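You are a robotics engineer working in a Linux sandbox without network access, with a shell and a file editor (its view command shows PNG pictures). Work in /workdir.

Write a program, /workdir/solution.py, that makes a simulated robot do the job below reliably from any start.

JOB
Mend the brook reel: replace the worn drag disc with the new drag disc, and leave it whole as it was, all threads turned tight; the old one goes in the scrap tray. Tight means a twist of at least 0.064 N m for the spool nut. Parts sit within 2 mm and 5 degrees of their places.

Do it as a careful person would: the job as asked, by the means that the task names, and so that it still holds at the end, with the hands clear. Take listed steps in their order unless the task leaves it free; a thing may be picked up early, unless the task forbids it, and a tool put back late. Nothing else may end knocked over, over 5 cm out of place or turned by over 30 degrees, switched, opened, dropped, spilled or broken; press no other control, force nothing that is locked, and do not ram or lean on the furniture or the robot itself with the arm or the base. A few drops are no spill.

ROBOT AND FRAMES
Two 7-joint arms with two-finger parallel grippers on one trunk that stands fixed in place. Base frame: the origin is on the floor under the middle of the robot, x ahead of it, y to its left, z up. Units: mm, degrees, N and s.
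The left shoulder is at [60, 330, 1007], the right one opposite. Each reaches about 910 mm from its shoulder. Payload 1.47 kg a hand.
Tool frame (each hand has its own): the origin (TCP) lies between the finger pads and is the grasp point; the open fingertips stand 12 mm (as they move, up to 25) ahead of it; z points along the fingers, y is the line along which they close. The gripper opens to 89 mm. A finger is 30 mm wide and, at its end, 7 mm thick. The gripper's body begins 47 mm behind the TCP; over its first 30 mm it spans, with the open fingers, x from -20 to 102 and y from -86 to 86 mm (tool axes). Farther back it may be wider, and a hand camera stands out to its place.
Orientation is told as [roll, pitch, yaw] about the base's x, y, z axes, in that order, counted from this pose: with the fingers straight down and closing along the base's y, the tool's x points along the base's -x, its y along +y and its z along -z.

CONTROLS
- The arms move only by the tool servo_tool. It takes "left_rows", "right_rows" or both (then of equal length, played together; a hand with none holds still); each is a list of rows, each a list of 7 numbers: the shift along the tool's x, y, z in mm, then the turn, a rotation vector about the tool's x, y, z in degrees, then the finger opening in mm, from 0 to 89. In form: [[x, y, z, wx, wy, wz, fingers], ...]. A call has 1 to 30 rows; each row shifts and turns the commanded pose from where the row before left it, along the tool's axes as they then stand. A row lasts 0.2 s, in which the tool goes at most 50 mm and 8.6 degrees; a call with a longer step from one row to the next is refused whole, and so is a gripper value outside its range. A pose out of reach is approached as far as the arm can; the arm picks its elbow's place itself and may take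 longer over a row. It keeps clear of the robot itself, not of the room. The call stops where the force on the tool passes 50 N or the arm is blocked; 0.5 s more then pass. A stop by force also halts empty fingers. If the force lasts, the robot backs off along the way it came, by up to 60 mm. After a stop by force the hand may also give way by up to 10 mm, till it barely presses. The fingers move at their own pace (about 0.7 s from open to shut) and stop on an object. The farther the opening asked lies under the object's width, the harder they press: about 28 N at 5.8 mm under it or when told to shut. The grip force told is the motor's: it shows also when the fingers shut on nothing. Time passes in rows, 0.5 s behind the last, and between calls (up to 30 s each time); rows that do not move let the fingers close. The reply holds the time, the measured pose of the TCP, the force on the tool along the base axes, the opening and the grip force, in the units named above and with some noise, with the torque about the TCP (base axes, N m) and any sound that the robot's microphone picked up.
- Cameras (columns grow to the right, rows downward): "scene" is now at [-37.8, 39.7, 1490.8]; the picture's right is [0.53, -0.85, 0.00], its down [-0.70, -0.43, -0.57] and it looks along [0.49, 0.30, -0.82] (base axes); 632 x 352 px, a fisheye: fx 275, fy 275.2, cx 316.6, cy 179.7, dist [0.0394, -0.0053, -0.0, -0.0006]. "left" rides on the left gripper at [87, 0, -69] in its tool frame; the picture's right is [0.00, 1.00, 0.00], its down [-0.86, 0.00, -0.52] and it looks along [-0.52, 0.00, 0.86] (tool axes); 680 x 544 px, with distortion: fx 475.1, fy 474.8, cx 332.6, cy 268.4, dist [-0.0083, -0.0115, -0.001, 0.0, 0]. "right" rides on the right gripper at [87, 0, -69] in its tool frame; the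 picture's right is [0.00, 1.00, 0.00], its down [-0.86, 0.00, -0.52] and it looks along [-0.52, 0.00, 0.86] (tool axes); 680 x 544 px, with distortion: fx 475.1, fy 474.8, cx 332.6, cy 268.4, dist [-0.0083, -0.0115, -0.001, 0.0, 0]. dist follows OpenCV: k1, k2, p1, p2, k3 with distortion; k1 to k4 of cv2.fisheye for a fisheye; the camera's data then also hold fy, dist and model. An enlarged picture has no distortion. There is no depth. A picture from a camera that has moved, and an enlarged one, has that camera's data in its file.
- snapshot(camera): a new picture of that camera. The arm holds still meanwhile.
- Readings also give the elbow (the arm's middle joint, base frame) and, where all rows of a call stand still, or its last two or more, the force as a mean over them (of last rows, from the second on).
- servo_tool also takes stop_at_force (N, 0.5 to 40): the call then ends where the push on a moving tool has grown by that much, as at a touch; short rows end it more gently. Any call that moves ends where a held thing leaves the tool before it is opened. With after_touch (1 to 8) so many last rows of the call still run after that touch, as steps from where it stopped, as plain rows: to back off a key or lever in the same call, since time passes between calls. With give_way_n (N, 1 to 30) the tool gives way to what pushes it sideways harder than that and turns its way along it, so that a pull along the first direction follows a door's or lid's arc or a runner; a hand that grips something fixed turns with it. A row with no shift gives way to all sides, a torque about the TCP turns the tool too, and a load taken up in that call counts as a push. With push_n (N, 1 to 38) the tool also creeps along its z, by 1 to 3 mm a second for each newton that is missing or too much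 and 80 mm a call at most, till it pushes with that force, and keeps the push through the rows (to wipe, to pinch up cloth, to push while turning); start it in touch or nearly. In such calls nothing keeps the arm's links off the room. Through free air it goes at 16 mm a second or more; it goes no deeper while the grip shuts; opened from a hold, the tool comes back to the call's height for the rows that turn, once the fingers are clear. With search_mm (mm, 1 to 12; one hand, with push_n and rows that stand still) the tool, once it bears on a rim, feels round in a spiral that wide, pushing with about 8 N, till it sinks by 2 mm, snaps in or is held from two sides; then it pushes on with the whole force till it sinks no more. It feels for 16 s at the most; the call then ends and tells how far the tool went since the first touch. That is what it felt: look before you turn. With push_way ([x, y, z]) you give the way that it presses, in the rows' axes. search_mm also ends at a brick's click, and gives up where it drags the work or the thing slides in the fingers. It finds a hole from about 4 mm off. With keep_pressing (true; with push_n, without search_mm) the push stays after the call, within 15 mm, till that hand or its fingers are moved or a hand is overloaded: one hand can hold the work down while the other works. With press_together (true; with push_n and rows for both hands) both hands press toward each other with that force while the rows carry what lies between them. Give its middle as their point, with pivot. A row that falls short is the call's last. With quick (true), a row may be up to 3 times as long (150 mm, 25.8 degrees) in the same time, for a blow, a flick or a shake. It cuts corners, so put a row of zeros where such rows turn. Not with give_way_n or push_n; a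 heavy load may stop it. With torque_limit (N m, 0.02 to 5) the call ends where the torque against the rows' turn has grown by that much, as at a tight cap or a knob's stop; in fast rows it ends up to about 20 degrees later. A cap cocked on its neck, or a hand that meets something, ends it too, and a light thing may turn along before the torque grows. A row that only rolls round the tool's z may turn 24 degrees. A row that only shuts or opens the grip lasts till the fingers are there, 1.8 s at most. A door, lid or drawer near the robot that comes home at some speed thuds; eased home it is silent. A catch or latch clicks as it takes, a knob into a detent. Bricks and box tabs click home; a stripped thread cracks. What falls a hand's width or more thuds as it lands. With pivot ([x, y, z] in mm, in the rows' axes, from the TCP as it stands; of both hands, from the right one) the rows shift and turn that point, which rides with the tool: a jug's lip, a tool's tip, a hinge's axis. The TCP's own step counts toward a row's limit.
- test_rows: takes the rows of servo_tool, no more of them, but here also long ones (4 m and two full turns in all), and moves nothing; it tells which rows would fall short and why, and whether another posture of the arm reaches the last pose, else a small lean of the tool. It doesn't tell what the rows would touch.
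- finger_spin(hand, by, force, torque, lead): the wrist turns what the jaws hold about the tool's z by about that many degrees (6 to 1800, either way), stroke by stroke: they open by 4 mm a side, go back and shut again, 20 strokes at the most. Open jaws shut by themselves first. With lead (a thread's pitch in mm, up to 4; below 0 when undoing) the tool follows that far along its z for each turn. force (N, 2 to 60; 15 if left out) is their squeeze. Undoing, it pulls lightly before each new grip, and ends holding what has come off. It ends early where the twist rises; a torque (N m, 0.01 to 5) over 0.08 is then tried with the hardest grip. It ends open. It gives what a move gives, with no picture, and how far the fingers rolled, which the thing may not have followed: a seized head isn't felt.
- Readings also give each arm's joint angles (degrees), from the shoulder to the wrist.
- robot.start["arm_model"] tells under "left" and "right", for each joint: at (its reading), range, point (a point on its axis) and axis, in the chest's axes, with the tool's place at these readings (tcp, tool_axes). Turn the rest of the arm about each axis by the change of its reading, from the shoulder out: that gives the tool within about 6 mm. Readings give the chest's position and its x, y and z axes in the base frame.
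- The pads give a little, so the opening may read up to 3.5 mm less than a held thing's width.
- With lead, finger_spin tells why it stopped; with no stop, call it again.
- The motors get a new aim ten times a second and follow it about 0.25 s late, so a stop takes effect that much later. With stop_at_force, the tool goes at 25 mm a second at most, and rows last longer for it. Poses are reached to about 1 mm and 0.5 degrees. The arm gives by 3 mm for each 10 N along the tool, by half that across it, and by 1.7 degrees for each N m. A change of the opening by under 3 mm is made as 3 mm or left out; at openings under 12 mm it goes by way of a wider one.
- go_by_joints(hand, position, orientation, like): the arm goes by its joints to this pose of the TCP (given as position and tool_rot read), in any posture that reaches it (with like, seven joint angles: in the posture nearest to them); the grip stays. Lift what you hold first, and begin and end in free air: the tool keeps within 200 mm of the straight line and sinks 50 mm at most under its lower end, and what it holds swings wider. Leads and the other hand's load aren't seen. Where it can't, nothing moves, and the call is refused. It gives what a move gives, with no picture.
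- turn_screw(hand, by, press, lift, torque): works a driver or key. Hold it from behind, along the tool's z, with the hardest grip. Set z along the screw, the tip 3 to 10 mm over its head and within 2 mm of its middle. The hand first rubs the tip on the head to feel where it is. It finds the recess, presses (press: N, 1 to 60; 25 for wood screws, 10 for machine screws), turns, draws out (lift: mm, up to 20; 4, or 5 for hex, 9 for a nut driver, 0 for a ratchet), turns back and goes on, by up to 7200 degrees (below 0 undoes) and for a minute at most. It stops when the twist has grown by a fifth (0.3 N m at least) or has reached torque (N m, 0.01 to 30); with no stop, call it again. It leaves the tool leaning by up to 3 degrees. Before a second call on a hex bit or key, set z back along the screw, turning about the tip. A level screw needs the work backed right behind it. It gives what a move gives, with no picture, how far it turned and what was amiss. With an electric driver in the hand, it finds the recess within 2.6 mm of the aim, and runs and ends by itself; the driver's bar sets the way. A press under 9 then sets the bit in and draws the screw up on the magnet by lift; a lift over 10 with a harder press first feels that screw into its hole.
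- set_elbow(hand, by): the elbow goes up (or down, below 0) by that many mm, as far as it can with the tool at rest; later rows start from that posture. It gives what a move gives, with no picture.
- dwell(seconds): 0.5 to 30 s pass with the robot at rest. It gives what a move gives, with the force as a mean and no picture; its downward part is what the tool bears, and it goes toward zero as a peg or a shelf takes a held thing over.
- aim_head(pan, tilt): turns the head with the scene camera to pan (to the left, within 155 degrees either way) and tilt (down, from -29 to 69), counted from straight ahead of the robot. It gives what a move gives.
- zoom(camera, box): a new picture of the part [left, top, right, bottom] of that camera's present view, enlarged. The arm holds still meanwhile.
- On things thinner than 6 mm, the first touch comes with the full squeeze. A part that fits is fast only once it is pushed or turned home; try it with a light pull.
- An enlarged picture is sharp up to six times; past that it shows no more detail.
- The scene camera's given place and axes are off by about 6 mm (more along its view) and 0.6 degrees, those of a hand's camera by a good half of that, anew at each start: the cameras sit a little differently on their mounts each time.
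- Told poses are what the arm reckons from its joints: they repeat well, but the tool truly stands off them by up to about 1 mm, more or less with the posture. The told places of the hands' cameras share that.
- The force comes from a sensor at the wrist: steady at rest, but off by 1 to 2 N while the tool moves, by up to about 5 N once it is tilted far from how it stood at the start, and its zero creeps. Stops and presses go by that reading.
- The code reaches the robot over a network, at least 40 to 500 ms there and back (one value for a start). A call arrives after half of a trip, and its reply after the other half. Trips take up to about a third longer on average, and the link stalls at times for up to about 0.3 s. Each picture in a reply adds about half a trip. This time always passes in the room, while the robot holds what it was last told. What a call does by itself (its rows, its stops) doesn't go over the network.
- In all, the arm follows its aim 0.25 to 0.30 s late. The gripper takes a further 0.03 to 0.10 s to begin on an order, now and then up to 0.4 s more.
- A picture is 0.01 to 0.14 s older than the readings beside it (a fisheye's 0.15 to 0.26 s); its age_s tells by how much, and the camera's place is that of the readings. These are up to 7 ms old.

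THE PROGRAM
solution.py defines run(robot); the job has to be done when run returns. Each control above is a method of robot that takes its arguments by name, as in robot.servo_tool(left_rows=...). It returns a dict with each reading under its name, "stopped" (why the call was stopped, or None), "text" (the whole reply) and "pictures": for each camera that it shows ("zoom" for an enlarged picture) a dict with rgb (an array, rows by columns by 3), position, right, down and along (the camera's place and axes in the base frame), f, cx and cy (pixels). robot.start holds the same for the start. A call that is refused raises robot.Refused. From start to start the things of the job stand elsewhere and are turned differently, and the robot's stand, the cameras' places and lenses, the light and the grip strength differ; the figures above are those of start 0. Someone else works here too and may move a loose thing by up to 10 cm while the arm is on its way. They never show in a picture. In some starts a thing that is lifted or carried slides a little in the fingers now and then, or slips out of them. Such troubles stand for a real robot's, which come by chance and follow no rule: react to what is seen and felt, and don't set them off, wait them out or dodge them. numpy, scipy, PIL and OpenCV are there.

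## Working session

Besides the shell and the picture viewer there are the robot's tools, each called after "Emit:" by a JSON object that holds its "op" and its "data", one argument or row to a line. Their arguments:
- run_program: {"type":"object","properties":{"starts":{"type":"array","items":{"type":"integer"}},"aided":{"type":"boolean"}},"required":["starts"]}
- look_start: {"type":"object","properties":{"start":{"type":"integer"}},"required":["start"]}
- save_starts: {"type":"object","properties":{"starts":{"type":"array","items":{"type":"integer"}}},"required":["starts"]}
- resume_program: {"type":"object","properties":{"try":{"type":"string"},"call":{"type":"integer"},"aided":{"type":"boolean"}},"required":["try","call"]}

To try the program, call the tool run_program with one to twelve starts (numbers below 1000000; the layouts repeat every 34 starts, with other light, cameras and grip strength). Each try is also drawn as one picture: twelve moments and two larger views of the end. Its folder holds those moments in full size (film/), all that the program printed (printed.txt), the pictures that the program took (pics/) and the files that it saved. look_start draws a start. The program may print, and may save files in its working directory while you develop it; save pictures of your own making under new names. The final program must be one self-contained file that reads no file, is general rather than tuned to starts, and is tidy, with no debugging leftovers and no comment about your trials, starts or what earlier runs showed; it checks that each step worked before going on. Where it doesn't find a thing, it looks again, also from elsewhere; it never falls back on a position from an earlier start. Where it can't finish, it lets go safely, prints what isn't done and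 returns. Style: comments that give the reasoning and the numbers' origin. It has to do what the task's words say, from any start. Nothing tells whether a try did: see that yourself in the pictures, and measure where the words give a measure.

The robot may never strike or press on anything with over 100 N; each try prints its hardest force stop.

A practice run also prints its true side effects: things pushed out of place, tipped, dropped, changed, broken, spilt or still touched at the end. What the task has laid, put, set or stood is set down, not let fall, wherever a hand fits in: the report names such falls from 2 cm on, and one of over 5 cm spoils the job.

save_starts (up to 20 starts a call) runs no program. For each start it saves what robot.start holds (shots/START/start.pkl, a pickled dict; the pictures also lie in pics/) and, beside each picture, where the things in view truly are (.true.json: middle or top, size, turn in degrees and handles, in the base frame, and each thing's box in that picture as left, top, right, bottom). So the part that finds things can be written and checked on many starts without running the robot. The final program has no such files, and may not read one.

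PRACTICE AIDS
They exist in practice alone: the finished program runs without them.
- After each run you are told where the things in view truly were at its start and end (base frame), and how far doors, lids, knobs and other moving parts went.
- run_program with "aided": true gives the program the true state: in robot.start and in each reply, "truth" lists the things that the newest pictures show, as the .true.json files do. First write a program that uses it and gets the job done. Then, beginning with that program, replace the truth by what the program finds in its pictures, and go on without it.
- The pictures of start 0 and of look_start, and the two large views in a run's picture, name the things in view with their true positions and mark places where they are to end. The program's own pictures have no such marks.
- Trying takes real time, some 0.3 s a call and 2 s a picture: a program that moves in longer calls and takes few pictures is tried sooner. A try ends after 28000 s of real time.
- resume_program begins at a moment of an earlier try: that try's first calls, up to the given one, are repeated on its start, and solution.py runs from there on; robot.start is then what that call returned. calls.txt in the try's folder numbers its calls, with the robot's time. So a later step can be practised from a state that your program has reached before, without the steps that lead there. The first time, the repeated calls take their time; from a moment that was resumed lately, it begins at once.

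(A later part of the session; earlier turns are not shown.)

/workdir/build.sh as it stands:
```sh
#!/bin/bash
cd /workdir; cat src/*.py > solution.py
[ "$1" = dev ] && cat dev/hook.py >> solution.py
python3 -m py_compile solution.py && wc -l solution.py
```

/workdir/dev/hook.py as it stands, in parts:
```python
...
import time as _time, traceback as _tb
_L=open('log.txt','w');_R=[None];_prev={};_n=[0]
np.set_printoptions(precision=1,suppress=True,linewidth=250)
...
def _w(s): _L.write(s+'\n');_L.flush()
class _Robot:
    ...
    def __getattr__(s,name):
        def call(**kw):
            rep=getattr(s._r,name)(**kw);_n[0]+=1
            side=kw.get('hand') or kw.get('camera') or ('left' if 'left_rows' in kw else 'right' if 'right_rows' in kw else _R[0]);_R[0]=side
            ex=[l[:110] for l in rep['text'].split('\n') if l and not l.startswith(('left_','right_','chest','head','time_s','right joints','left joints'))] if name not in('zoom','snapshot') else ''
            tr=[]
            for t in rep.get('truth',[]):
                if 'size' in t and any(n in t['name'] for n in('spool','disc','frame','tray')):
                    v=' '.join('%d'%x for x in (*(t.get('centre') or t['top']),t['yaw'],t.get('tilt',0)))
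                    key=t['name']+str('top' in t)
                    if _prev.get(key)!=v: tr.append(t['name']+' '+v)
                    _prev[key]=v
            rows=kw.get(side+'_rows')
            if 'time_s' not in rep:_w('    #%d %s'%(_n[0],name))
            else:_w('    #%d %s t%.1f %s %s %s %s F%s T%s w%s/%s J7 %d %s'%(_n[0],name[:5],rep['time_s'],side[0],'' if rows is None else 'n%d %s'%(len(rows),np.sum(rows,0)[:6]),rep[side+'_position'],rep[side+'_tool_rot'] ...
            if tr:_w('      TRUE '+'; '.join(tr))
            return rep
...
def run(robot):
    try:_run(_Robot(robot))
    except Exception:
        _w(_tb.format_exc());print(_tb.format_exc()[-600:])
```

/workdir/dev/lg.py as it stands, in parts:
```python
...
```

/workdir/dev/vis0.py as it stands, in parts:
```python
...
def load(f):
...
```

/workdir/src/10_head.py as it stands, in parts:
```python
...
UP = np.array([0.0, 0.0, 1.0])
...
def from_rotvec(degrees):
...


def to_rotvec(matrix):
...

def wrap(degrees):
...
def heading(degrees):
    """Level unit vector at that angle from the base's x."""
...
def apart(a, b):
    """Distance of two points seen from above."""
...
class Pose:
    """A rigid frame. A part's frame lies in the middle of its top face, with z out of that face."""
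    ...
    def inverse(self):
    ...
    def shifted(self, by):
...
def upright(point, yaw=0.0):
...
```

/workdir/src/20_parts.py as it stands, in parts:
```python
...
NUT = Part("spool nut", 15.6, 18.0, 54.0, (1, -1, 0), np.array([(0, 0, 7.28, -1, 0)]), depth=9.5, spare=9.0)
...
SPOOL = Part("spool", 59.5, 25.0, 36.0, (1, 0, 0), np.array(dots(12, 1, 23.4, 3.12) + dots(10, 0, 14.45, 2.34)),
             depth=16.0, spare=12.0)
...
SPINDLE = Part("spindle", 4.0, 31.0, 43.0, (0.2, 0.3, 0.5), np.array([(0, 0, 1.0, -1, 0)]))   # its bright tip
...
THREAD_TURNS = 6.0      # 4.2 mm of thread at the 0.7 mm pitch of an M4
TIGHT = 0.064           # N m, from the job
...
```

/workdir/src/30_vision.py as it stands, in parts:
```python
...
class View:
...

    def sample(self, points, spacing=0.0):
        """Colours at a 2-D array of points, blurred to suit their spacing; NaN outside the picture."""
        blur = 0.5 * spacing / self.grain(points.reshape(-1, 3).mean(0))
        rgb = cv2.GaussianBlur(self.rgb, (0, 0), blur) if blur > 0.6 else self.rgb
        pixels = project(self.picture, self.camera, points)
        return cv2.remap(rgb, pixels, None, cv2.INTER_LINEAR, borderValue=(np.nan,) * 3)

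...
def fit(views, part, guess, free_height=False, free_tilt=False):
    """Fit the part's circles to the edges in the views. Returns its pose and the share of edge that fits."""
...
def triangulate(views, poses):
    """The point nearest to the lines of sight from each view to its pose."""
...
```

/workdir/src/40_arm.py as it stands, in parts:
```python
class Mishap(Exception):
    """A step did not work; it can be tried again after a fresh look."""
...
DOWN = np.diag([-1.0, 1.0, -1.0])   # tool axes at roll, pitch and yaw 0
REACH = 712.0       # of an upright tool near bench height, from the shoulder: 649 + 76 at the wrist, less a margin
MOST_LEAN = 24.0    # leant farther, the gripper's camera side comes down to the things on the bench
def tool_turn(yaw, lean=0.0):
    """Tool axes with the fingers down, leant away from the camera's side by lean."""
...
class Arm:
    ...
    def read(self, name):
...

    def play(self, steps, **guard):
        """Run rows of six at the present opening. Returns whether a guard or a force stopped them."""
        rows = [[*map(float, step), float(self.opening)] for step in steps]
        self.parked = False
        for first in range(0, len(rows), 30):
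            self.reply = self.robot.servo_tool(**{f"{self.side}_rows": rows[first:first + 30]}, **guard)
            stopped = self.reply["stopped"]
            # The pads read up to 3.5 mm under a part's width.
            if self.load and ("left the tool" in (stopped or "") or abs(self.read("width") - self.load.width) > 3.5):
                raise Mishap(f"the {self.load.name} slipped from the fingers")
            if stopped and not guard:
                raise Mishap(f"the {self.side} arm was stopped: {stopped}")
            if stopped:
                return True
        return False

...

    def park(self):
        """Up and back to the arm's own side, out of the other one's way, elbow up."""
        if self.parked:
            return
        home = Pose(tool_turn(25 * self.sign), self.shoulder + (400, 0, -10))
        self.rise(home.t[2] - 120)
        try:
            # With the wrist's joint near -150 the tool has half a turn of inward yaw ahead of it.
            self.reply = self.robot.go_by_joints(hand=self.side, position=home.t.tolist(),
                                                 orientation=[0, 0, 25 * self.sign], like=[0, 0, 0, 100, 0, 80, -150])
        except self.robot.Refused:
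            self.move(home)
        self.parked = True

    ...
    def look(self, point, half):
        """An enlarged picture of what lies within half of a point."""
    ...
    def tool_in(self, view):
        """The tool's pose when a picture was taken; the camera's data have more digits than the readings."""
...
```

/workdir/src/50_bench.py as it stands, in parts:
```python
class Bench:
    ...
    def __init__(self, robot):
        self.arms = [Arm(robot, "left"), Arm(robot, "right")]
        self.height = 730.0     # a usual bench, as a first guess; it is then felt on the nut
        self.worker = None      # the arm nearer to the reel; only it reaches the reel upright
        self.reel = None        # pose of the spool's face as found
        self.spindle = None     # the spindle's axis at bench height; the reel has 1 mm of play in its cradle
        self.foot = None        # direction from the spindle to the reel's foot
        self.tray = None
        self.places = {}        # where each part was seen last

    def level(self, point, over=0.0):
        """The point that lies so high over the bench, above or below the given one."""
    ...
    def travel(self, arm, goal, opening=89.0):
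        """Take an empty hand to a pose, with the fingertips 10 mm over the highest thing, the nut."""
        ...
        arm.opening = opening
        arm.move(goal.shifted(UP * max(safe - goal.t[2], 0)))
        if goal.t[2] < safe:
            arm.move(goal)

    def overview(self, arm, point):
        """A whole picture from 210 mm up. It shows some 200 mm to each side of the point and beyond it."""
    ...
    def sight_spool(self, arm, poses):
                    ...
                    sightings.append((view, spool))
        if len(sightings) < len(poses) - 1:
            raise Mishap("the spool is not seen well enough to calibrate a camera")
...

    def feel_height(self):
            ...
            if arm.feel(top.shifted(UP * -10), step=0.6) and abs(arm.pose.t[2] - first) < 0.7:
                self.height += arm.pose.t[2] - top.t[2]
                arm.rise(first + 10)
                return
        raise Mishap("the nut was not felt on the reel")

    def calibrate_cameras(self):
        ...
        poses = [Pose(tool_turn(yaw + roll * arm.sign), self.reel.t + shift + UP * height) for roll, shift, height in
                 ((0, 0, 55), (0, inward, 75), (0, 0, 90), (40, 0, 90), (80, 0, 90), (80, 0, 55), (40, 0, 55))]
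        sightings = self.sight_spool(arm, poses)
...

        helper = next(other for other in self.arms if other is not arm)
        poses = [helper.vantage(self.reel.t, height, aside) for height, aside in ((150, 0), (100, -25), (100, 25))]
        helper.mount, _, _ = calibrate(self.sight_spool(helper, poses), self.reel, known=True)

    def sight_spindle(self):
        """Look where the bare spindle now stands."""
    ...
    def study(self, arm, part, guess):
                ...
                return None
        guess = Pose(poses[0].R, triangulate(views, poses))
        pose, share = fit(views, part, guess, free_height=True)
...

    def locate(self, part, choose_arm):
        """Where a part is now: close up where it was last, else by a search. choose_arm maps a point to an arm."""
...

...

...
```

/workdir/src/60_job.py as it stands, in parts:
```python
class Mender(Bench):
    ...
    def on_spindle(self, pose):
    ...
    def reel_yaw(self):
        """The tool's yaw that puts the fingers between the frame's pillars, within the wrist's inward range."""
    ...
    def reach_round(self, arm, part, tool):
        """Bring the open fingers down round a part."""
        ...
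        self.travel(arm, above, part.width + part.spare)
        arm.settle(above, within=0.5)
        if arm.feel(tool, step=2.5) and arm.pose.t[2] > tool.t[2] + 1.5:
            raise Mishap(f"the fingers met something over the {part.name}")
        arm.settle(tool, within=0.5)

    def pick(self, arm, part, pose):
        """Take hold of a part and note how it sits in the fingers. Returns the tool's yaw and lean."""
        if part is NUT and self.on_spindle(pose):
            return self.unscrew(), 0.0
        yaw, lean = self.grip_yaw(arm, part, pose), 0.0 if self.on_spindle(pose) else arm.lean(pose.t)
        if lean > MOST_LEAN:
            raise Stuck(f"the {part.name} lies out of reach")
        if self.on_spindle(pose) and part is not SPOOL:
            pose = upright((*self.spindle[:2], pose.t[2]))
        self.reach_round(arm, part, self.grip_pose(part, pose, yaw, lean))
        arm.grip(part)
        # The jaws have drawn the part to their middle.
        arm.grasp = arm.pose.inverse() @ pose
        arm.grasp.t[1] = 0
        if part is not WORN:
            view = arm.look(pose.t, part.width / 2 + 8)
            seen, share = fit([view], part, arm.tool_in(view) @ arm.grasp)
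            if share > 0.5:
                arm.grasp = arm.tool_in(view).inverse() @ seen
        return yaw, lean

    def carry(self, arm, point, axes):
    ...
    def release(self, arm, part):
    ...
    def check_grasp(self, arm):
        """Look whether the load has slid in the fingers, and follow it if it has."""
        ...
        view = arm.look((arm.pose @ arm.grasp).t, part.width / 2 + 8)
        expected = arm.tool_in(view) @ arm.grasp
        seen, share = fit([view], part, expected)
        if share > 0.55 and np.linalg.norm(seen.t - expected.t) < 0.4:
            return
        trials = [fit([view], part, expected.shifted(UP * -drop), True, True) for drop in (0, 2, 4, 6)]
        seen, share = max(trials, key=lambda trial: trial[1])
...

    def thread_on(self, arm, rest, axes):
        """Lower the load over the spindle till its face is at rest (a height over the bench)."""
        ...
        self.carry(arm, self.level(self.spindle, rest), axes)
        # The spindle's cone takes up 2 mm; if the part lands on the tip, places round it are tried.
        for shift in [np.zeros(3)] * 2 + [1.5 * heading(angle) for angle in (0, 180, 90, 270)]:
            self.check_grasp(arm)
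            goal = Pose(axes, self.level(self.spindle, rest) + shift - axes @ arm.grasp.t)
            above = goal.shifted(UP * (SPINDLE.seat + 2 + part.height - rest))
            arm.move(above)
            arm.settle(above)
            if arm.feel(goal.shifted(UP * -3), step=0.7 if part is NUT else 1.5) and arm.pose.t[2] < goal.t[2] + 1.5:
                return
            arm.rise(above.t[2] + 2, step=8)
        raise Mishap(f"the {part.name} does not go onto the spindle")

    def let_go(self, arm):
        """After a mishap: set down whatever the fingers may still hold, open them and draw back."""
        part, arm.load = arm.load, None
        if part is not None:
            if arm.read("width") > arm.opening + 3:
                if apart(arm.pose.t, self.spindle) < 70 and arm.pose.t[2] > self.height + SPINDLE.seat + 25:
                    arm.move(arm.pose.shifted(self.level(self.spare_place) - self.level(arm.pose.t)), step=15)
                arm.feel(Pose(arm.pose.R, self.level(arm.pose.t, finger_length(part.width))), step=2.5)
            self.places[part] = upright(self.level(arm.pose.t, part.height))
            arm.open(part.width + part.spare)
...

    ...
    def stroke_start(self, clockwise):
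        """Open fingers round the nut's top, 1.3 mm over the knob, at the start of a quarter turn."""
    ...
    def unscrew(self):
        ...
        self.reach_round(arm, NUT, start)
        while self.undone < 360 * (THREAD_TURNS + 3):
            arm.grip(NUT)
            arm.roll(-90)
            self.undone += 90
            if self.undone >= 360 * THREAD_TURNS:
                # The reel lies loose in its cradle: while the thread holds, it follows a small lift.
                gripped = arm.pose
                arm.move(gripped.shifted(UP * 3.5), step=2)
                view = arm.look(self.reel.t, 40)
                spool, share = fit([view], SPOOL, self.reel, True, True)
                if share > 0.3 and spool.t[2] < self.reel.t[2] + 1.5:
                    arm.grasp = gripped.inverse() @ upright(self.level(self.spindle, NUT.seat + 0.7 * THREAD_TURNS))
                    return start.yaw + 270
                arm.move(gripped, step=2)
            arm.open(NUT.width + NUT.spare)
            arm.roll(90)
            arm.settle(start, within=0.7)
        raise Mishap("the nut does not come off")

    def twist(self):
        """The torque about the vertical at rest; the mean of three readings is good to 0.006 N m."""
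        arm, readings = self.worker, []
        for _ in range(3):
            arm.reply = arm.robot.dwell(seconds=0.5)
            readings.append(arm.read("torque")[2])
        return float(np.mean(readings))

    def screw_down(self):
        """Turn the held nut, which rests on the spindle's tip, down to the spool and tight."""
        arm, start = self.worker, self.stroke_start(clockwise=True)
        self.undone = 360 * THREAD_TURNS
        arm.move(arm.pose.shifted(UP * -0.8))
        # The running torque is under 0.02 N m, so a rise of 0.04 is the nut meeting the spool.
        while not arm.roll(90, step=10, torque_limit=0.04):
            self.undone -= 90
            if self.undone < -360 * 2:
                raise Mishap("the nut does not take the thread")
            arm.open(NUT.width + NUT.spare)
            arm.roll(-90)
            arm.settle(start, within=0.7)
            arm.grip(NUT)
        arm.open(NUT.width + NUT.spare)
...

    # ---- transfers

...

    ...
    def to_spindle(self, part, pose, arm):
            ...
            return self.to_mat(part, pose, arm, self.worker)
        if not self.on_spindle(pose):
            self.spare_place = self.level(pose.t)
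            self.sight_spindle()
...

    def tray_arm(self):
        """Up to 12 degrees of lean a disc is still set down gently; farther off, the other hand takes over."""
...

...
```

```bash
cd /workdir; python3 dev/lg.py 016_start1 312 345 2 | cut -c1-200; echo ....;  python3 dev/lg.py 016_start1 376 386 2;  echo ...; python3 dev/lg.py 016_start1 411 428 2
```

```text
#312 zoom
< fit spool P(618.1 101.4 755.2 y-134.0 t0.0) = [P(617.7 101.7 755.9 y-134.6 t0.0) 0.99]
< fit spool P(634.3 118.5 755.2 y46.0 t0.0) = [P(634.2 118.3 755.7 y45.3 t0.0) 0.28]
< fit spool P(601.9 84.3 755.2 y-134.0 t0.0) = [P(601.2 85.0 755.9 y-134.6 t0.0) 0.29]
< fit spool P(618.6 101.1 753.7 y-134.7 t0.0) = [P(618.2 101.2 754.3 y-134.7 t0.0) 0.71]
< fit spool P(618.2 101.2 754.3 y-134.7 t0.0) = [P(618.3 101.2 754.2 y-134.7 t1.0) 0.80]
312 t388.9 < study  = P(618.2 101.2 754.3 y-134.7 t0.0)
312 t388.9 > pick left spool P(618.2 101.2 754.3 y-134.7 t0.0)
312 t388.9 < grip_yaw  = -4.39
#313 t390.7 l n1 [6.1 -28.4 21.2 0.1 -0.3 -3.7] [618.6 101.9 818.8] [0.2 0.1 -4.1] F[0.2 0.4 0.2] T0.01 w70.7/0 
#314 t391.8 l n1 [0.3 -0.9 37.2 0.2 -0.1 0.3] [618.6 101.4 781.2] [0 -0.3 -4.6] F[0.4 0.2 0.5] T0 w70.7/0.1 
#315 t394.2 l n9 [0.4 -0.2 21.6 -0. 0.3 -0.2] [618.4 101 760.8] [-0.2 0.1 -4.6] F[0.3 0.2 0.2] T0.01 w70.7/0.1 
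#316 t395.1 l n1 [0.2 0.2 1.2 -0.2 -0.1 -0.2] [618.6 100.8 759.4] [-0.2 0.1 -4.1] F[0.2 0.3 0.2] T0 w70.7/0.1 
#317 t396.3 l n2 [0. 0. 0. 0. 0. 0.] [617.6 101.4 759.7] [0.1 -0.1 -4] F[0.4 0.6 0.6] T-0.01 w59.7/19 
TRUE spool 617 102 749 -135 0; 
#318 zoom
< fit spool P(618.4 101.6 754.2 y-134.8 t0.0) = [P(618.7 101.0 754.2 y-134.5 t0.0) 0.58]
318 t396.3 > thread_on left 36.00 A
#319 t398.5 l n7 [-0.1 0.1 -49.1 0. 0. 0. ] [617.8 101.4 808.3] [0.1 0 -4] F[0.3 0.5 -0.6] T0.01 w59.7/18.3 
TRUE spool 617 102 797 -135 0; 
#320 t400.7 l n8 [-93.2 -54.9 -0.5 0.1 0. -4.5] [708.6 42.6 809] [0.1 -0.1 0.4] F[0.6 0.4 -0.3] T0 w59.7/18.9 
TRUE spool 708 43 798 -131 0; 
320 t400.7 > check_grasp left
#321 zoom
TRUE spool 709 43 798 -130 0; 
< fit spool P(710.0 42.1 803.5 y-130.1 t0.0) = [P(710.0 42.1 803.5 y-130.1 t0.0) 0.57]
#322 t401.7 l n1 [-0.4 0.6 3.2 0.1 0.1 -0.1] [709.8 43 806.2] [0 -0.1 0.4] F[0.4 0.2 -0.2] T0.01 w59.7/18.6 
TRUE spool 709 44 795 -130 0; 
#323 t402.6 l n1 [0.8 0.2 0.4 -0. 0.1 -0.1] [708.3 43.6 806] [0 -0.1 0.4] F[0.4 0.3 -0.4] T0.01 w59.7/18.6 
TRUE spool 708 44 795 -130 0; 
#324 t403.4 l n1 [-0.7 -0.4 0.2 -0. 0.1 -0.1] [709.3 43.2 805] [-0.1 0.4 0.4] F[0.4 0.3 -0.5] T0.01 w59.7/18.4 
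TRUE spool 709 44 794 -130 1; 
#325 t404.2 l n1 [0.3 0. -0.8 -0.1 -0.4 -0.1] [709.3 43.2 805.6] [0.1 -0.1 0.4] F[0.2 0.4 -0.4] T0 w59.7/18.9 
TRUE spool 709 44 795 -130 0; 
#326 t409.5 l n25 [0.3 -0. 36.8 0.1 0.1 -0.1] [709.3 43.8 773.3] [0.1 -0.1 0.4] F[1.1 1.1 -0.8] T0 w59.7/18.8  ['STOP 23 (left hand): force; the commanded pose now l']
TRUE new 709 44 747 171 1; spool 709 44 762 -130 0; frame 715 44 755 -89 1; 
#327 t411.1 l n5 [-0.1 0.1 -34.5 0. 0. 0. ] [709.1 43.1 808.4] [0 -0.1 0.4] F[0.3 0.4 -0.5] T-0.01 w59.7/18.6 
TRUE new 709 44 746 171 0; spool 708 43 797 -130 0; frame 716 44 754 -89 0; 
327 t411.1 > check_grasp left
#328 zoom
< fit spool P(709.9 42.6 803.1 y-130.1 t0.0) = [P(709.9 42.6 803.1 y-130.1 t0.0) 0.56]
#329 t412.1 l n1 [0.1 0.1 2.6 -0. 0.1 -0.1] [709.3 43 805.8] [0 -0.1 0.9] F[0.4 0.4 -0.2] T-0.01 w59.7/18.1 
TRUE spool 709 43 795 -130 0; 
#330 t416.9 l n25 [0.3 0.2 37. 0. 0.1 0.4] [709.2 44 776.2] [0.1 -0.1 0.4] F[1.9 0.5 -0.5] T0 w59.7/18.5  ['STOP 21 (left hand): force; the commanded pose now l']
TRUE new 709 44 746 171 1; spool 709 44 765 -131 0; frame 716 44 755 -89 1; 
#331 t419.1 l n4 [-0.1 0.1 -31.6 0. 0. 0. ] [709 42.9 809.6] [0 -0.1 0.4] F[0.4 0.5 -0.5] T-0.01 w59.7/18.4 
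TRUE new 709 44 746 171 0; spool 709 43 799 -130 0; frame 716 44 754 -89 0; 
331 t419.1 > check_grasp left
#332 zoom
< fit spool P(710.0 42.5 804.3 y-130.1 t0.0) = [P(710.0 42.5 804.3 y-130.1 t0.0) 0.55]
#333 t420.3 l n1 [-1.5 0.3 3.8 -0. 0.1 -0.1] [710.6 43 806] [0 -0.1 0.4] F[0.3 0.4 -0.2] T0 w59.7/18.9 
TRUE spool 710 44 795 -131 0; 
#334 t424.4 l n25 [0.1 0.2 37.2 -0. 0.1 -0.1] [710.4 43.7 783.8] [0.1 -0.1 0.4] F[0.4 0.4 -0.4] T0 w59.7/18.8  ['STOP 17 (left hand): force; the commanded pose now l']
TRUE new 710 44 746 171 0; spool 710 44 773 -131 0; frame 717 44 754 -89 0; 
#335 t425.6 l n3 [-0. 0. -24. 0. 0. 0.] [710.6 43.3 808] [0.1 0 0.4] F[0.3 0.5 -0.4] T0 w59.7/18.7 
TRUE spool 710 44 797 -131 0; frame 716 44 754 -89 0; 
335 t425.6 > check_grasp left
#336 zoom
< fit spool P(711.6 42.9 802.7 y-130.1 t0.0) = [P(711.6 42.9 802.7 y-130.1 t0.0) 0.56]
#337 t426.6 l n1 [3.1 -0.1 2.2 0.1 0. -0.1] [707.5 43.4 806.2] [0 -0.1 0.4] F[0.1 0.4 -0.3] T-0.01 w59.7/18.6 
TRUE spool 707 44 795 -131 0; 
#338 t427.4 l n1 [-0. -0.2 0.4 -0. 0.1 -0.1] [707.5 43.5 805.9] [0.1 -0.1 0.4] F[0.3 0.3 -0.4] T0 w59.7/19 
#339 t430.4 l n25 [0. -0.3 37.1 0.1 0.1 -0.1] [707.9 42.7 793.4] [0.1 -0.1 0.4] F[0.1 0.3 0.7] T0 w59.7/18.5  ['STOP 12 (left hand): force; the commanded pose now l']
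TRUE spool 707 43 782 -131 0; 
#340 t431.6 l n2 [-0. 0. -14.4 0. 0. 0. ] [707.7 42.7 808.1] [0 -0.1 0.4] F[0.3 0.5 -0.3] T0 w59.7/19.1 
TRUE spool 707 43 797 -131 0; 
340 t431.6 > check_grasp left
#341 zoom
< fit spool P(708.9 42.0 802.7 y-130.1 t0.0) = [P(708.9 42.0 802.7 y-130.1 t0.0) 0.56]
#342 t432.6 l n1 [-1.3 2. 2.3 -0. 0.1 -0.1] [708.4 44.5 805.7] [-0.1 0.4 0.9] F[0.2 0.2 -0.2] T0 w59.7/19.3 
TRUE spool 708 45 794 -130 1; 
#343 t433.4 l n1 [-0.6 0.2 -0.1 -0.1 -0.4 0.4] [709.2 45.1 805.5] [0.1 -0.1 0.4] F[0.2 0.4 -0.4] T0 w59.7/18.3 
TRUE spool 709 46 794 -131 0; 
#344 t434.2 l n1 [0.2 -0.4 -0.3 0.1 0.1 -0.1] [709.2 45.1 805.8] [0.1 0 0.4] F[0.2 0.4 -0.4] T-0.01 w59.7/18.8 
TRUE spool 709 46 795 -131 0; 
#345 t435.1 l n1 [0.2 -0.4 0. 0.1 0. -0.1] [709.3 44.1 804.9] [0.1 0 0.4] F[0.1 0.4 -0.3] T0 w59.7/18.4 
TRUE spool 709 45 794 -131 0; 
....
#376 zoom
< fit spool P(617.0 99.8 755.7 y-132.8 t0.0) = [P(616.8 99.2 755.7 y-133.2 t0.0) 0.96]
376 t478.7 > thread_on left 36.00 A
#377 t480.9 l n7 [-0.1 -0.2 -48.1 0. 0. 0. ] [616.7 100 807.8] [-0.3 -0.1 -2.4] F[0.1 0.5 -0.4] T0 w59.7/19.6 
TRUE spool 616 100 795 -133 0; 
#378 t483.1 l n8 [-94.5 -53.9 -0.7 -0.3 0.1 -2.9] [710 44.3 808.8] [0.1 -0.1 0.3] F[0 0.1 -0.4] T0 w59.7/19.6 
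TRUE spool 710 45 796 -131 0; 
378 t483.1 > check_grasp left
#379 zoom
< fit spool P(709.5 43.7 803.0 y-130.5 t0.0) = [P(709.5 43.7 803.0 y-130.5 t0.0) 0.96]
#380 t484.1 l n1 [-0.1 -0.1 3. 0.1 0.1 -0.2] [710.9 44.2 806.3] [-0.1 0.3 0.8] F[0.2 0.3 -0.2] T0 w59.7/19.3 
TRUE spool 710 45 794 -130 0; 
#381 t485 l n1 [0.8 0. 0.6 -0.1 -0.3 0.3] [709.9 43.8 804.8] [0.1 -0.2 0.3] F[0.1 0.4 -0.3] T0 w59.7/19.6 
TRUE spool 709 44 792 -131 0; 
#382 t485.8 l n1 [-0.2 0.4 -1. 0.1 0.2 -0.2] [709.7 44.3 805.7] [0.1 -0.1 0.3] F[0 0.3 -0.3] T0 w59.7/19.2 
TRUE spool 709 45 793 -131 0; 
#383 t486.7 l n1 [-0.4 -0.1 -0.1 0.1 0.1 -0.2] [710.4 44.4 805.9] [0 0.3 0.8] F[0.3 0.2 -0.4] T-0.01 w59.7/19.6 
TRUE spool 710 45 793 -130 0; 
#384 t492.5 l n25 [0.2 -0.2 37.1 -0. -0.3 0.3] [710.9 44.5 771.8] [0.1 -0.1 0.3] F[0 0.3 0.5] T-0.01 w59.7/19.3  ['STOP 25 (left hand): force; the commanded pose now l']
TRUE new 710 45 746 170 0; spool 710 45 759 -131 0; frame 717 45 754 -90 0; 
#385 t493.5 l n1 [0. 0. 0. 0. 0. 0.] [710.8 44.5 771.7] [0.1 -0.1 0.3] F[0 0.2 0.1] T0 w71.6/0.1 
#386 t494.7 l n3 [-0. 0. -28. 0. 0. 0.] [710.4 44.4 799.3] [0.1 -0.1 0.3] F[0 0.1 0.3] T0 w71.6/0.1 
...
#411 t522.3 l n12 [-50.2 -45.2 -0.5 0.2 0.3 -88.4] [710 43.5 816.2] [0.2 -0.1 90.7] F[0.1 0.4 0.5] T-0.02 w15.7/17.7 
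TRUE nut 710 44 791 -20 1; 
411 t522.3 > check_grasp left
#412 zoom
< fit nut P(709.7 43.6 799.7 y88.5 t0.0) = [P(709.7 43.5 799.7 y88.5 t0.0) 0.84]
#413 t523.3 l n1 [0.3 0.1 6.8 0.2 0.1 0.2] [710.3 43 809.3] [0.2 -0.1 90.6] F[0.5 0.2 0.2] T0 w15.7/18.8 
TRUE nut 710 43 784 -20 1; 
#414 t524.1 l n1 [-0.2 0.4 -0.1 0.2 0.1 0.1] [709.8 43.2 809.1] [0.1 0.4 90.6] F[0.2 0.3 0.3] T0 w15.7/18.3 
#415 t526.5 l n8 [-0. -0.1 5.4 0.1 -0.4 0.1] [709.9 43.7 804.2] [-0.3 0 90.6] F[0.6 0.3 1.1] T-0.01 w15.7/18.3  ['STOP 8 (left hand): force; the commanded pose now li']
TRUE new 711 44 746 172 0; spool 710 45 759 -130 0; nut 710 44 779 -20 0; frame 717 44 754 -89 0; 
415 t526.5 > screw_down
#416 t527.3 l n1 [0. 0. 0.8 0. 0. 0. ] [709.9 43.6 804.2] [-0.2 -0.1 90.6] F[-0.8 1.9 2.7] T-0.02 w15.7/18.4 
TRUE spool 710 44 759 -130 0; 
#417 t530.5 l n9 [0. 0. 0. 0. 0. 90.] [709.9 43.6 804.1] [0 -0.2 0.2] F[-0.4 2.1 3.2] T0.01 w15.7/19 
TRUE spool 711 44 759 -130 0; nut 711 44 779 -111 0; frame 717 44 754 -90 0; 
#418 t531.6 l n1 [0. 0. 0. 0. 0. 0.] [709.7 43.3 803.5] [0 -0.2 0.1] F[0.1 0.2 0.1] T-0.01 w24.8/0.1 
#419 t533 l n4 [0. 0. 0. 0. 0. -90.] [710.6 43.3 803.9] [-0.1 -0.2 90.6] F[0.2 0.4 0.3] T-0.01 w24.8/0 
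#420 t533.9 l n1 [-0.5 0.2 -1.1 -0.1 0.2 0.1] [709.8 44 804.7] [-0.1 -0.2 90.4] F[0.1 0.4 0.1] T-0.01 w24.8/0 
#421 t535.2 l n2 [0. 0. 0. 0. 0. 0.] [709.8 44.2 804.9] [-0.2 0.2 90.4] F[0.6 0.7 0.5] T-0.01 w15.7/19.4 
TRUE new 710 44 746 172 0; spool 710 44 759 -130 0; nut 710 44 779 -111 0; 
#422 t538.1 l n9 [0. 0. 0. 0. 0. 90.] [709.7 44 804.8] [-0.1 0.1 0.3] F[0.4 0.4 0.2] T0 w15.7/18.9 
TRUE spool 710 45 759 -130 0; nut 710 44 779 159 0; frame 716 44 754 -90 0; 
#423 t539.1 l n1 [0. 0. 0. 0. 0. 0.] [709.7 44 804.7] [-0.1 0.1 0.3] F[0.1 0.4 0.2] T-0.01 w24.8/0.1 
#424 t540.6 l n4 [0. 0. 0. 0. 0. -90.] [709.4 43.9 805] [-0.1 0.2 90.6] F[0 0.4 0] T-0.01 w24.8/0.1 
#425 t541.4 l n1 [0.1 -1. 0. -0.1 -0.2 0.1] [710.5 44.1 805] [-0.1 0.2 90.4] F[0.4 0.3 0.2] T0 w24.8/0.1 
#426 t542.6 l n2 [0. 0. 0. 0. 0. 0.] [710.8 43.6 805] [0.1 -0.2 90.3] F[0.1 -0.4 0.5] T-0.02 w15.7/20.1 
TRUE new 711 45 746 172 0; spool 711 45 759 -130 0; nut 711 45 779 160 0; frame 717 45 754 -90 0; 
#427 t545.6 l n9 [0. 0. 0. 0. 0. 90.] [710.6 43.6 805] [0.1 0 0.2] F[0.3 0.8 0.2] T-0.01 w15.7/19.8 
TRUE new 712 44 746 172 0; spool 712 44 759 -130 0; nut 712 44 779 69 0; frame 718 44 754 -90 0; 
#428 t546.6 l n1 [0. 0. 0. 0. 0. 0.] [710.6 43.6 805.2] [0.1 0 0.2] F[0.3 0.4 0.3] T-0.02 w24.8/0 
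```

```bash
cd /workdir; python3 dev/lg.py 016_start1 518 602 2 | grep -v dwell | cut -c1-150; python3 dev/lg.py 016_start1 532 602 2 | grep dwell | grep -o 'T[-0-9.]*' | tr '\n' ' '; tail -3 runs/016_start1/calls.txt | cut -c1-200
```

```text
#518 t693.1 l n4 [0. 0. 0. 0. 0. -90.] [710.1 43.9 805] [0 -0.1 90.5] F[0.5 0.3 0.4] T-0.02 w24.8/0 
#519 t694.4 l n2 [0. 0. 0. 0. 0. 0.] [709.9 43.6 804.6] [0 -0.1 90.4] F[0.4 0.2 0.6] T-0.01 w15.9/19.6 
TRUE nut 710 45 776 163 0; frame 716 45 754 -90 0; 
#520 t697.6 l n9 [0. 0. 0. 0. 0. 90.] [710.2 44.4 804.4] [0 -0.2 0.3] F[0.2 0.2 0.2] T-0.01 w15.9/19.1 
TRUE new 711 45 746 171 0; spool 711 45 759 -131 0; nut 711 45 775 73 0; frame 717 45 754 -90 0; 
#521 t698.6 l n1 [0. 0. 0. 0. 0. 0.] [710.2 44.4 804.4] [0 -0.2 0.3] F[0.2 0.2 0.1] T-0.01 w24.8/0 
#522 t700.1 l n4 [0. 0. 0. 0. 0. -90.] [710.5 44.1 805.2] [-0.1 0 90.6] F[0.4 0.2 0.5] T-0.01 w24.8/0 
#523 t701.3 l n2 [0. 0. 0. 0. 0. 0.] [710.2 44 804.4] [0 -0.1 90.4] F[0 0.2 0.3] T-0.02 w15.9/20.3 
TRUE new 710 45 746 171 0; spool 710 45 759 -131 0; nut 710 45 775 73 0; 
#524 t704.1 l n9 [0. 0. 0. 0. 0. 90.] [710.4 43.7 804.4] [0.1 -0.1 13.5] F[0.4 -0.7 0.2] T-0.09 w15.9/19.6  ['STOP 9 (left hand): the torque grew by t
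TRUE new 711 44 746 173 0; spool 711 44 759 -129 0; nut 711 44 775 -5 0; frame 717 44 754 -88 0; 
#525 t705.2 l n1 [0. 0. 0. 0. 0. 0.] [709.8 44.6 804.5] [0.1 -0.1 13.5] F[0.2 0.3 0.3] T-0.01 w24.8/0.1 
TRUE nut 711 44 775 -6 0; frame 717 45 754 -89 0; 
#526 t707.9 l n10 [0. 0. 0. 0. 0.2 -77. ] [710.1 44.9 803.5] [0.2 0 90.6] F[0.3 0.4 0.1] T-0.01 w24.8/0.1 
#527 t708.7 l n1 [1.1 -0.3 -1.5 0.2 -0. 0.1] [710.5 44 806] [0.1 0.1 90.6] F[0.2 0.3 0.1] T-0.01 w24.8/0.1 
#528 t709.6 l n1 [0.2 0.1 1. 0.1 -0.1 0.1] [710.4 43.7 805] [-0.4 -0.1 90.6] F[0.2 0.3 0.3] T-0.01 w24.8/0.1 
531 t712.9 < twist  = -0.01
#532 t714.1 l n2 [0. 0. 0. 0. 0. 0.] [710.4 43.8 805] [-0.3 -0.1 90.6] F[0.5 0.2 0.4] T-0.01 w15.9/19.8 
#533 t714.9 l n1 [0. 0. 0. 0. 0. 3.] [710.4 44.5 805] [-0.3 -0.2 87.5] F[0.3 1.7 0.3] T0.06 w15.9/18.8 
TRUE new 711 45 746 170 0; spool 711 45 759 -132 0; nut 711 45 775 -9 0; frame 717 45 754 -91 0; 
TRUE new 710 45 746 170 0; nut 711 45 775 -8 1; 
TRUE new 710 45 746 170 1; spool 710 45 759 -132 1; frame 717 45 754 -91 1; 
536 t718.2 < twist  = 0.05
#537 t719 l n1 [0. 0. 0. 0. 0. 3.] [710.3 43.5 805.3] [-0.2 -0.3 84.7] F[-0.5 2 0.7] T0.06 w15.7/19.7 
TRUE new 710 45 746 171 1; spool 710 45 760 -132 1; nut 711 45 776 -8 1; 
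TRUE spool 710 45 760 -131 1; 
TRUE spool 711 45 760 -131 1; 
TRUE new 711 45 746 171 1; 
540 t722.3 < twist  = 0.05
#541 t723.1 l n1 [0. 0. 0. 0. 0. 3.] [710.4 43.6 805.3] [-0.2 -0.3 81.4] F[0.2 1.3 0.2] T0.06 w15.7/19.9 
TRUE new 711 45 746 170 1; spool 711 45 760 -132 1; nut 711 45 776 -10 1; 
544 t726.4 < twist  = 0.05
#545 t727.4 l n1 [0. 0. 0. 0. 0. 3.] [710.3 43.6 805.2] [-0.2 -0.3 78.5] F[0.3 0.8 0.2] T0.08 w15.7/20 
TRUE nut 711 45 776 -12 1; 
TRUE nut 711 45 775 -12 1; 
TRUE spool 711 45 759 -132 1; 
548 t730.6 < twist  = 0.06
#549 t731.5 l n1 [0. 0. 0. 0. 0. 3.] [710.3 43.7 805.1] [-0.2 -0.3 75.7] F[0.1 0.6 0.1] T0.09 w15.7/19.6 
TRUE new 711 45 746 170 0; spool 711 45 759 -132 0; nut 711 45 775 -14 1; frame 717 45 754 -91 0; 
TRUE nut 711 45 775 -14 0; 
TRUE frame 717 45 754 -92 0; 
552 t734.8 < twist  = 0.07
#553 t735.6 l n1 [0. 0. 0. 0. 0. 3.] [710.3 43.8 805] [-0.2 -0.3 72.7] F[0.1 0.1 0] T0.1 w15.7/19.7 
TRUE nut 711 45 775 -16 0; 
556 t738.9 < twist  = 0.08
#557 t739.7 l n1 [0. 0. 0. 0. 0. 3.] [710.3 43.7 805] [-0.1 -0.3 69.5] F[-0.1 0.7 0.3] T0.1 w15.7/20 
TRUE nut 711 45 775 -18 0; 
TRUE nut 711 45 775 -17 0; 
560 t743.0 < twist  = 0.08
#561 t744 l n1 [0. 0. 0. 0. 0. 3.] [710.3 43.8 805] [-0.1 -0.3 66.6] F[-0.2 0.5 0.3] T0.12 w15.9/19.6 
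TRUE nut 711 45 775 -20 0; 
564 t747.3 < twist  = 0.11
#565 t748.1 l n1 [0. 0. 0. 0. 0. 3.] [710.3 43.8 804.9] [-0.2 -0.3 63.7] F[-0.4 0.3 0.1] T0.1 w15.9/19.7 
TRUE nut 711 45 775 -23 0; 
568 t751.4 < twist  = 0.08
#569 t752.2 l n1 [0. 0. 0. 0. 0. 3.] [710.2 43.9 804.9] [-0.1 -0.3 60.5] F[-0.2 0.1 0.1] T0.12 w15.9/18.8 
TRUE frame 718 45 754 -92 0; 
572 t755.5 < twist  = 0.10
#573 t756.4 l n1 [0. 0. 0. 0. 0. 3.] [710 43.6 804.9] [-0.1 -0.3 57.7] F[-0.3 0.2 0.1] T0.1 w15.9/19.2 
576 t759.6 < twist  = 0.11
#577 t760.5 l n1 [0. 0. 0. 0. 0. 3.] [709.9 43.6 804.9] [-0.1 -0.3 54.6] F[0.1 0.3 0] T0.1 w15.9/19.3 
580 t763.8 < twist  = 0.08
#581 t764.8 l n1 [0. 0. 0. 0. 0. 3.] [710.1 43.6 805] [0 -0.3 51.6] F[-1.4 0.3 0.5] T0.07 w15.9/18.8 
TRUE nut 712 46 775 -23 0; 
TRUE spool 712 45 759 -132 0; 
584 t768.1 < twist  = 0.04
#585 t768.9 l n1 [0. 0. 0. 0. 0. 3.] [710.6 44 805] [0 -0.3 48.6] F[0 0.2 0.3] T0.07 w15.9/20.2 
TRUE spool 711 45 759 -132 0; nut 712 45 775 -23 0; 
588 t772.2 < twist  = 0.05
#589 t773.1 l n1 [0. 0. 0. 0. 0. 3.] [710.1 43.7 804.9] [0 -0.3 45.6] F[0 0.6 0.1] T0.09 w15.7/19.8 
592 t776.4 < twist  = 0.09
#593 t777.3 l n1 [0. 0. 0. 0. 0. 3.] [710 43.7 804.9] [0 -0.3 42.7] F[-0.1 0.2 0.2] T0.11 w15.7/20.1 
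596 t780.5 < twist  = 0.10
#597 t781.4 l n1 [0. 0. 0. 0. 0. 3.] [710 43.9 804.9] [0.1 -0.4 39.8] F[0.1 0.4 0] T0.14 w15.9/20.2 
600 t784.7 < twist  = 0.13
#601 t785.7 l n1 [0. 0. 0. 0. 0. 0.] [710.3 43.1 804.7] [0.1 -0.4 39.3] F[0.2 0.4 0.1] T0 w24.8/0 
#602 t787 l n3 [-0.2 0. -21.5 0. 0. 0. ] [710.4 43.4 826.3] [0 -0.4 39.3] F[0.2 0.3 -0.1] T-0.01 w24.8/0.1 
T0.05 T0.05 T0.06 T0.05 T0.05 T0.05 T0.05 T0.05 T0.05 T0.07 T0.06 T0.06 T0.08 T0.07 T0.07 T0.09 T0.08 T0.08 T0.09 T0.08 T0.07 T0.12 T0.11 T0.1 T0.09 T0.08 T0.08 T0.11 T0.1 T0.1 T0.1 T0.11 T0.11 T0.09 T0.08 T0.07 T0.05 T0.04 T0.03 T0.06 T0.05 T0.05 T0.1 T0.09 T0.08 T0.11 T0.1 T0.09 T0.13 T0.13 T0.12 606 790.4 s zoom
607 791.4 s servo_tool
608 793.8 s go_by_joints
```

```bash
cd /workdir; python3 - <<'E'
def sub(p,a,b):
    s=open(p).read();assert s.count(a)==1,(p,a,s.count(a));open(p,'w').write(s.replace(a,b))
def between(p,a,b,new):
    s=open(p).read();i=s.index(a);j=s.index(b,i);open(p,'w').write(s[:i]+new+s[j:])
A='src/40_arm.py';B='src/50_bench.py';J='src/60_job.py'
between(A,'    def play(self','    def park(self','''    def play(self, rows, **guard):
        """Run rows; those of six keep the present opening. Returns whether a guard stopped them."""
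        rows = [[float(value) for value in (*row, self.opening)[:7]] for row in rows]
        self.parked = False
        for first in range(0, len(rows), 30):
            self.reply = self.robot.servo_tool(**{f"{self.side}_rows": rows[first:first + 30]}, **guard)
            stopped = self.reply["stopped"]
            # The pads read up to 3.5 mm under a part's width.
            if self.load and ("left the tool" in (stopped or "") or abs(self.read("width") - self.load.width) > 3.5):
                raise Mishap(f"the {self.load.name} is not in the fingers")
            if stopped and not guard:
                raise Mishap(f"the {self.side} arm was stopped: {stopped}")
            if stopped:
                return True
        return False

    def move(self, goal, step=40.0, rest=0, **guard):
        """Go straight to a pose, by at most step mm and 8 degrees a row, and stand still for rest rows."""
        pose = self.pose
        shift, twist = pose.R.T @ (goal.t - pose.t), to_rotvec(pose.R.T @ goal.R)
        count = int(np.ceil(max(np.linalg.norm(shift) / step, np.linalg.norm(twist) / 8, 1)))
        rows = [[*(from_rotvec(twist * k / count).T @ shift / count), *(twist / count)] for k in range(count)]
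        return self.play(rows + [STILL] * rest, **guard)

    def settle(self, goal, within):
        """Take up the joints' play, about 1 mm. Part steps do not overshoot when the play changes sides."""
        for _ in range(4):
            error = goal.t - self.pose.t
            if np.abs(error).max() <= within and np.abs(to_rotvec(self.pose.R.T @ goal.R)).max() < 0.8:
                return
            self.move(goal.shifted(-np.clip(0.35 * error, -0.4, 0.4)))
        if np.linalg.norm(goal.t - self.pose.t) > 3:
            raise Mishap(f"the {self.side} arm does not reach its aim")

    def rise(self, height, step=40.0):
        """Go straight up till the TCP is at least at that height."""
        if self.pose.t[2] < height - 1:
            self.move(self.pose.shifted(UP * (height - self.pose.t[2])), step)

    def feel(self, goal, step=1.5, force=3.0):
        """Go slowly till a touch. 3 N is just above the sensor's error in motion; the servo's lag
        adds some 3 N for each mm of a row. Returns whether it touched."""
        return self.move(goal, step, stop_at_force=force)

    def open(self, opening):
        self.load, self.opening = None, min(opening, 89.0)
        self.play([STILL])

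    def grip(self, part):
        """Close on a part. Asking for 10 mm less than its width gives the full force."""
        self.opening, self.load = part.width - 10, part
        self.play([STILL] * 2)

    def roll(self, degrees, step=22.5, **guard):
        """Turn about the tool's z, clockwise as seen from above."""
        count = int(np.ceil(abs(degrees) / step))
        return self.play([(0, 0, 0, 0, 0, degrees / count)] * count, **guard)

    def roll_back(self, degrees, sink=0.0):
        """Let go of the load, turn back, sink a little and grip again. Still rows let the arm catch up."""
        wide = self.load.width + self.load.spare
        self.play([(*STILL, wide)] + [(0, 0, 0, 0, 0, -degrees / 4, wide)] * 4 + [(0, 0, sink, 0, 0, 0, wide), STILL])

''')
sub(A,"REACH = 712.0 ","STILL = (0.0,) * 6                  # a row that does not move\nREACH = 712.0 ")
sub(A," Still rows let the arm catch up."," The sinking row lets the arm catch up.")
sub(B,'''        arm.move(goal.shifted(UP * max(safe - goal.t[2], 0)))
        if goal.t[2] < safe:
            arm.move(goal)
''','''        if goal.t[2] < safe:
            arm.move(goal.shifted(UP * (safe - goal.t[2])))
        arm.move(goal, rest=1)      # pictures are older than their poses, so the arm must be at rest
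''')
sub(B,"((0, 0, 55), (0, inward, 75), (0, 0, 90), (40, 0, 90), (80, 0, 90), (80, 0, 55), (40, 0, 55))]","((0, inward, 75), (0, 0, 55), (0, 0, 95), (40, 0, 75), (80, 0, 95), (80, 0, 55))]")
sub(B,"((150, 0), (100, -25), (100, 25))]","((160, -25), (90, 25))]")
sub(B,"if len(sightings) < len(poses) - 1:","if len(sightings) < max(len(poses) - 1, 2):")
between(B,"        guess = Pose(poses[0].R, triangulate","    def locate(self",'''        middle = triangulate(views, poses)
        # Two views give the height to about 1.5 mm; a part that near to a known height lies on it.
        for known in (part.height, part.seat):
            if self.felt and abs(middle[2] - self.height - known) < 2.5:
                middle[2] = self.height + known
        # Each view is fitted by itself, as the joints' play shifts them against each other.
        fits = [fit([view], part, Pose(pose.R, view.meet(pose.t, middle[2]))) for view, pose in zip(views, poses)]
        if min(share for _, share in fits) < 0.6:
            tilted = [fit([view], part, pose, True, True) for view, (pose, _) in zip(views, fits)]
            if all(pose.tilt > 4 and share > 0.6 for pose, share in tilted):
                return Pose(tilted[0][0].R, triangulate(views, [pose for pose, _ in tilted]))
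        if min(share for _, share in fits) < 0.45 or apart(fits[0][0].t, fits[1][0].t) > 2.5:
            return None
        return Pose(fits[0][0].R, (fits[0][0].t + fits[1][0].t) / 2)

''')
sub(B,"        self.worker = None ","        self.felt = False\n        self.worker = None ")
sub(B,"                self.height += arm.pose.t[2] - top.t[2]\n","                self.height += arm.pose.t[2] - top.t[2]\n                self.felt = True\n")
sub('src/30_vision.py','    def sample(self','''    def meet(self, point, height):
        """Where the line of sight through a point passes a height."""
        sight = point - self.camera.t
        return point + sight * (height - point[2]) / sight[2]

    def sample(self''')
sub(J,'''        arm.settle(above, within=0.5)
        if arm.feel(tool, step=2.5) and arm.pose.t[2] > tool.t[2] + 1.5:
            raise Mishap(f"the fingers met something over the {part.name}")
        arm.settle(tool, within=0.5)
''','''        arm.settle(above, within=1.0)
        if arm.feel(tool, step=2.5) and arm.pose.t[2] > tool.t[2] + 1.5:
            raise Mishap(f"the fingers met something over the {part.name}")
        arm.settle(tool, within=0.8)
''')
sub(J,'''            seen, share = fit([view], part, arm.tool_in(view) @ arm.grasp)
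            if share > 0.5:
                arm.grasp = arm.tool_in(view).inverse() @ seen
''','''            expected = arm.tool_in(view) @ arm.grasp
            seen, share = fit([view], part, expected, free_height=True)
            if share > 0.5 and abs(seen.t[2] - expected.t[2]) < 3:
                arm.grasp = arm.tool_in(view).inverse() @ seen
''')
between(J,"        # The spindle's cone takes","    def let_go",'''        self.check_grasp(arm)
        goal = Pose(axes, self.level(self.spindle, rest) - axes @ arm.grasp.t)
        above = goal.shifted(UP * (SPINDLE.seat + 2 + part.height - rest))
        arm.move(above)
        arm.settle(above, within=0.5)
        # The spindle's cone and shoulder take up about 1 mm; if the part lands on one, places round it are tried.
        # Sliding down it rubs with up to 3 N, since the cradle lets the reel follow only so far.
        for shift in [np.zeros(3)] * 2 + [radius * heading(angle) for radius in (1, 2) for angle in (0, 180, 90, 270)]:
            if shift.any():
                arm.move(Pose(axes, (*(goal.t + shift)[:2], arm.pose.t[2] + 2)))
            touched = arm.feel(goal.shifted(shift - UP * 4.5), step=0.8 if part is NUT else 1.2, force=5)
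            if not touched:
                break
            if arm.pose.t[2] < goal.t[2] + 1.5:
                return
        arm.rise(above.t[2] + 3, step=8)
        raise Mishap(f"the {part.name} does not go onto the spindle")

''')
between(J,"        while self.undone < 360 * (THREAD_TURNS + 3):","    # ---- transfers",'''        arm.grip(NUT)
        while self.undone < 360 * (THREAD_TURNS + 3):
            arm.roll(-90)
            self.undone += 90
            if self.undone >= 360 * THREAD_TURNS:
                # The reel lies loose in its cradle: while the thread holds, it follows a small lift.
                gripped = arm.pose
                arm.move(gripped.shifted(UP * 3.5), step=2, rest=1)
                spool, share = fit([arm.look(self.reel.t, 40)], SPOOL, self.reel, True, True)
                if share > 0.3 and spool.t[2] < self.reel.t[2] + 1.5:
                    arm.grasp = gripped.inverse() @ upright(self.level(self.spindle, NUT.seat + 0.7 * THREAD_TURNS))
                    return start.yaw + 270
                arm.move(gripped, step=2)
            self.next_stroke(start, -90)
        raise Mishap("the nut does not come off")

    def next_stroke(self, start, turned):
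        """Take a new grip; the height is put right gently, as single readings scatter by 0.5 mm."""
        too_high = self.worker.pose.t[2] - start.t[2]
        self.worker.roll_back(turned, sink=too_high / 2 if abs(too_high) > 0.5 else 0.0)

    def screw_down(self):
        """Turn the held nut, which stands on the spindle, down to the spool and tight."""
        arm, start = self.worker, self.stroke_start(clockwise=True)
        # The running torque is under 0.02 N m, so a rise of 0.04 is the nut meeting the spool.
        # In its last turn the rows are short, so that the stop comes in time.
        while not arm.roll(90, step=22.5 if self.undone > 270 else 10, torque_limit=0.04):
            self.undone -= 90
            if self.undone < -360 * 2:
                self.undone = 360 * THREAD_TURNS
                raise Mishap("the nut does not take the thread")
            self.next_stroke(start, 90)
        arm.open(NUT.width + NUT.spare)
        arm.roll(wrap(arm.pose.yaw - start.yaw))
        arm.settle(start, within=0.8)
        zero = arm.read("torque")[2]
        arm.grip(NUT)
        # The twist climbs over some 20 degrees of the nut, and the hand gives as much again. Twice the twist
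        # asked for covers the sensor's error of 0.01 N m; a weaker grip slips before that, which does no harm.
        twists = []
        while len(twists) < 9 and max(twists, default=0) < 2 * TIGHT:
            arm.roll(6)
            twists.append(arm.read("torque")[2] - zero)
        self.tight = max(twists) > TIGHT + 0.025
        self.release(arm, NUT)

''')
between(J,"        if not self.on_spindle(pose):\n            self.spare_place","    def tray_arm",'''        if part is NUT and self.on_spindle(pose):
            self.reach_round(arm, NUT, self.stroke_start(clockwise=True))
            arm.grip(NUT)
            return self.screw_down()
        if not self.on_spindle(pose):
            self.spare_place = self.level(pose.t)
            self.sight_spindle()
        self.pick(arm, part, pose)
        if part is NUT:
            # The nut meets the thread 4.2 mm over its seat, or the spindle's cone up to 2 mm sooner.
            self.thread_on(arm, NUT.seat + 6.3, self.stroke_start(clockwise=True).R)
            arm.move(arm.pose.shifted(UP * -0.8))       # about 3 N, for the thread to catch
            self.undone = 360 * THREAD_TURNS
            self.screw_down()
        else:
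            self.thread_on(arm, part.seat, tool_turn(self.reel_yaw()))
            self.release(arm, part)

''')
sub('src/20_parts.py','7.28','7.23')
sub('dev/hook.py',"_w('    #%d %s'%(_n[0],name))","_w('    #%d %s real %d'%(_n[0],name,_time.time()-_t0))")
sub('dev/hook.py',"_L=open(","_t0=_time.time();_L=open(")
sub('dev/hook.py',"        _w(_tb.format_exc());print(_tb.format_exc()[-600:])","        _w(_tb.format_exc());print(_tb.format_exc()[-600:])\n    print('real s',int(_time.time()-_t0),'cpu',int(_time.process_time()))")
E
./build.sh dev
```

```text
1157 solution.py
```

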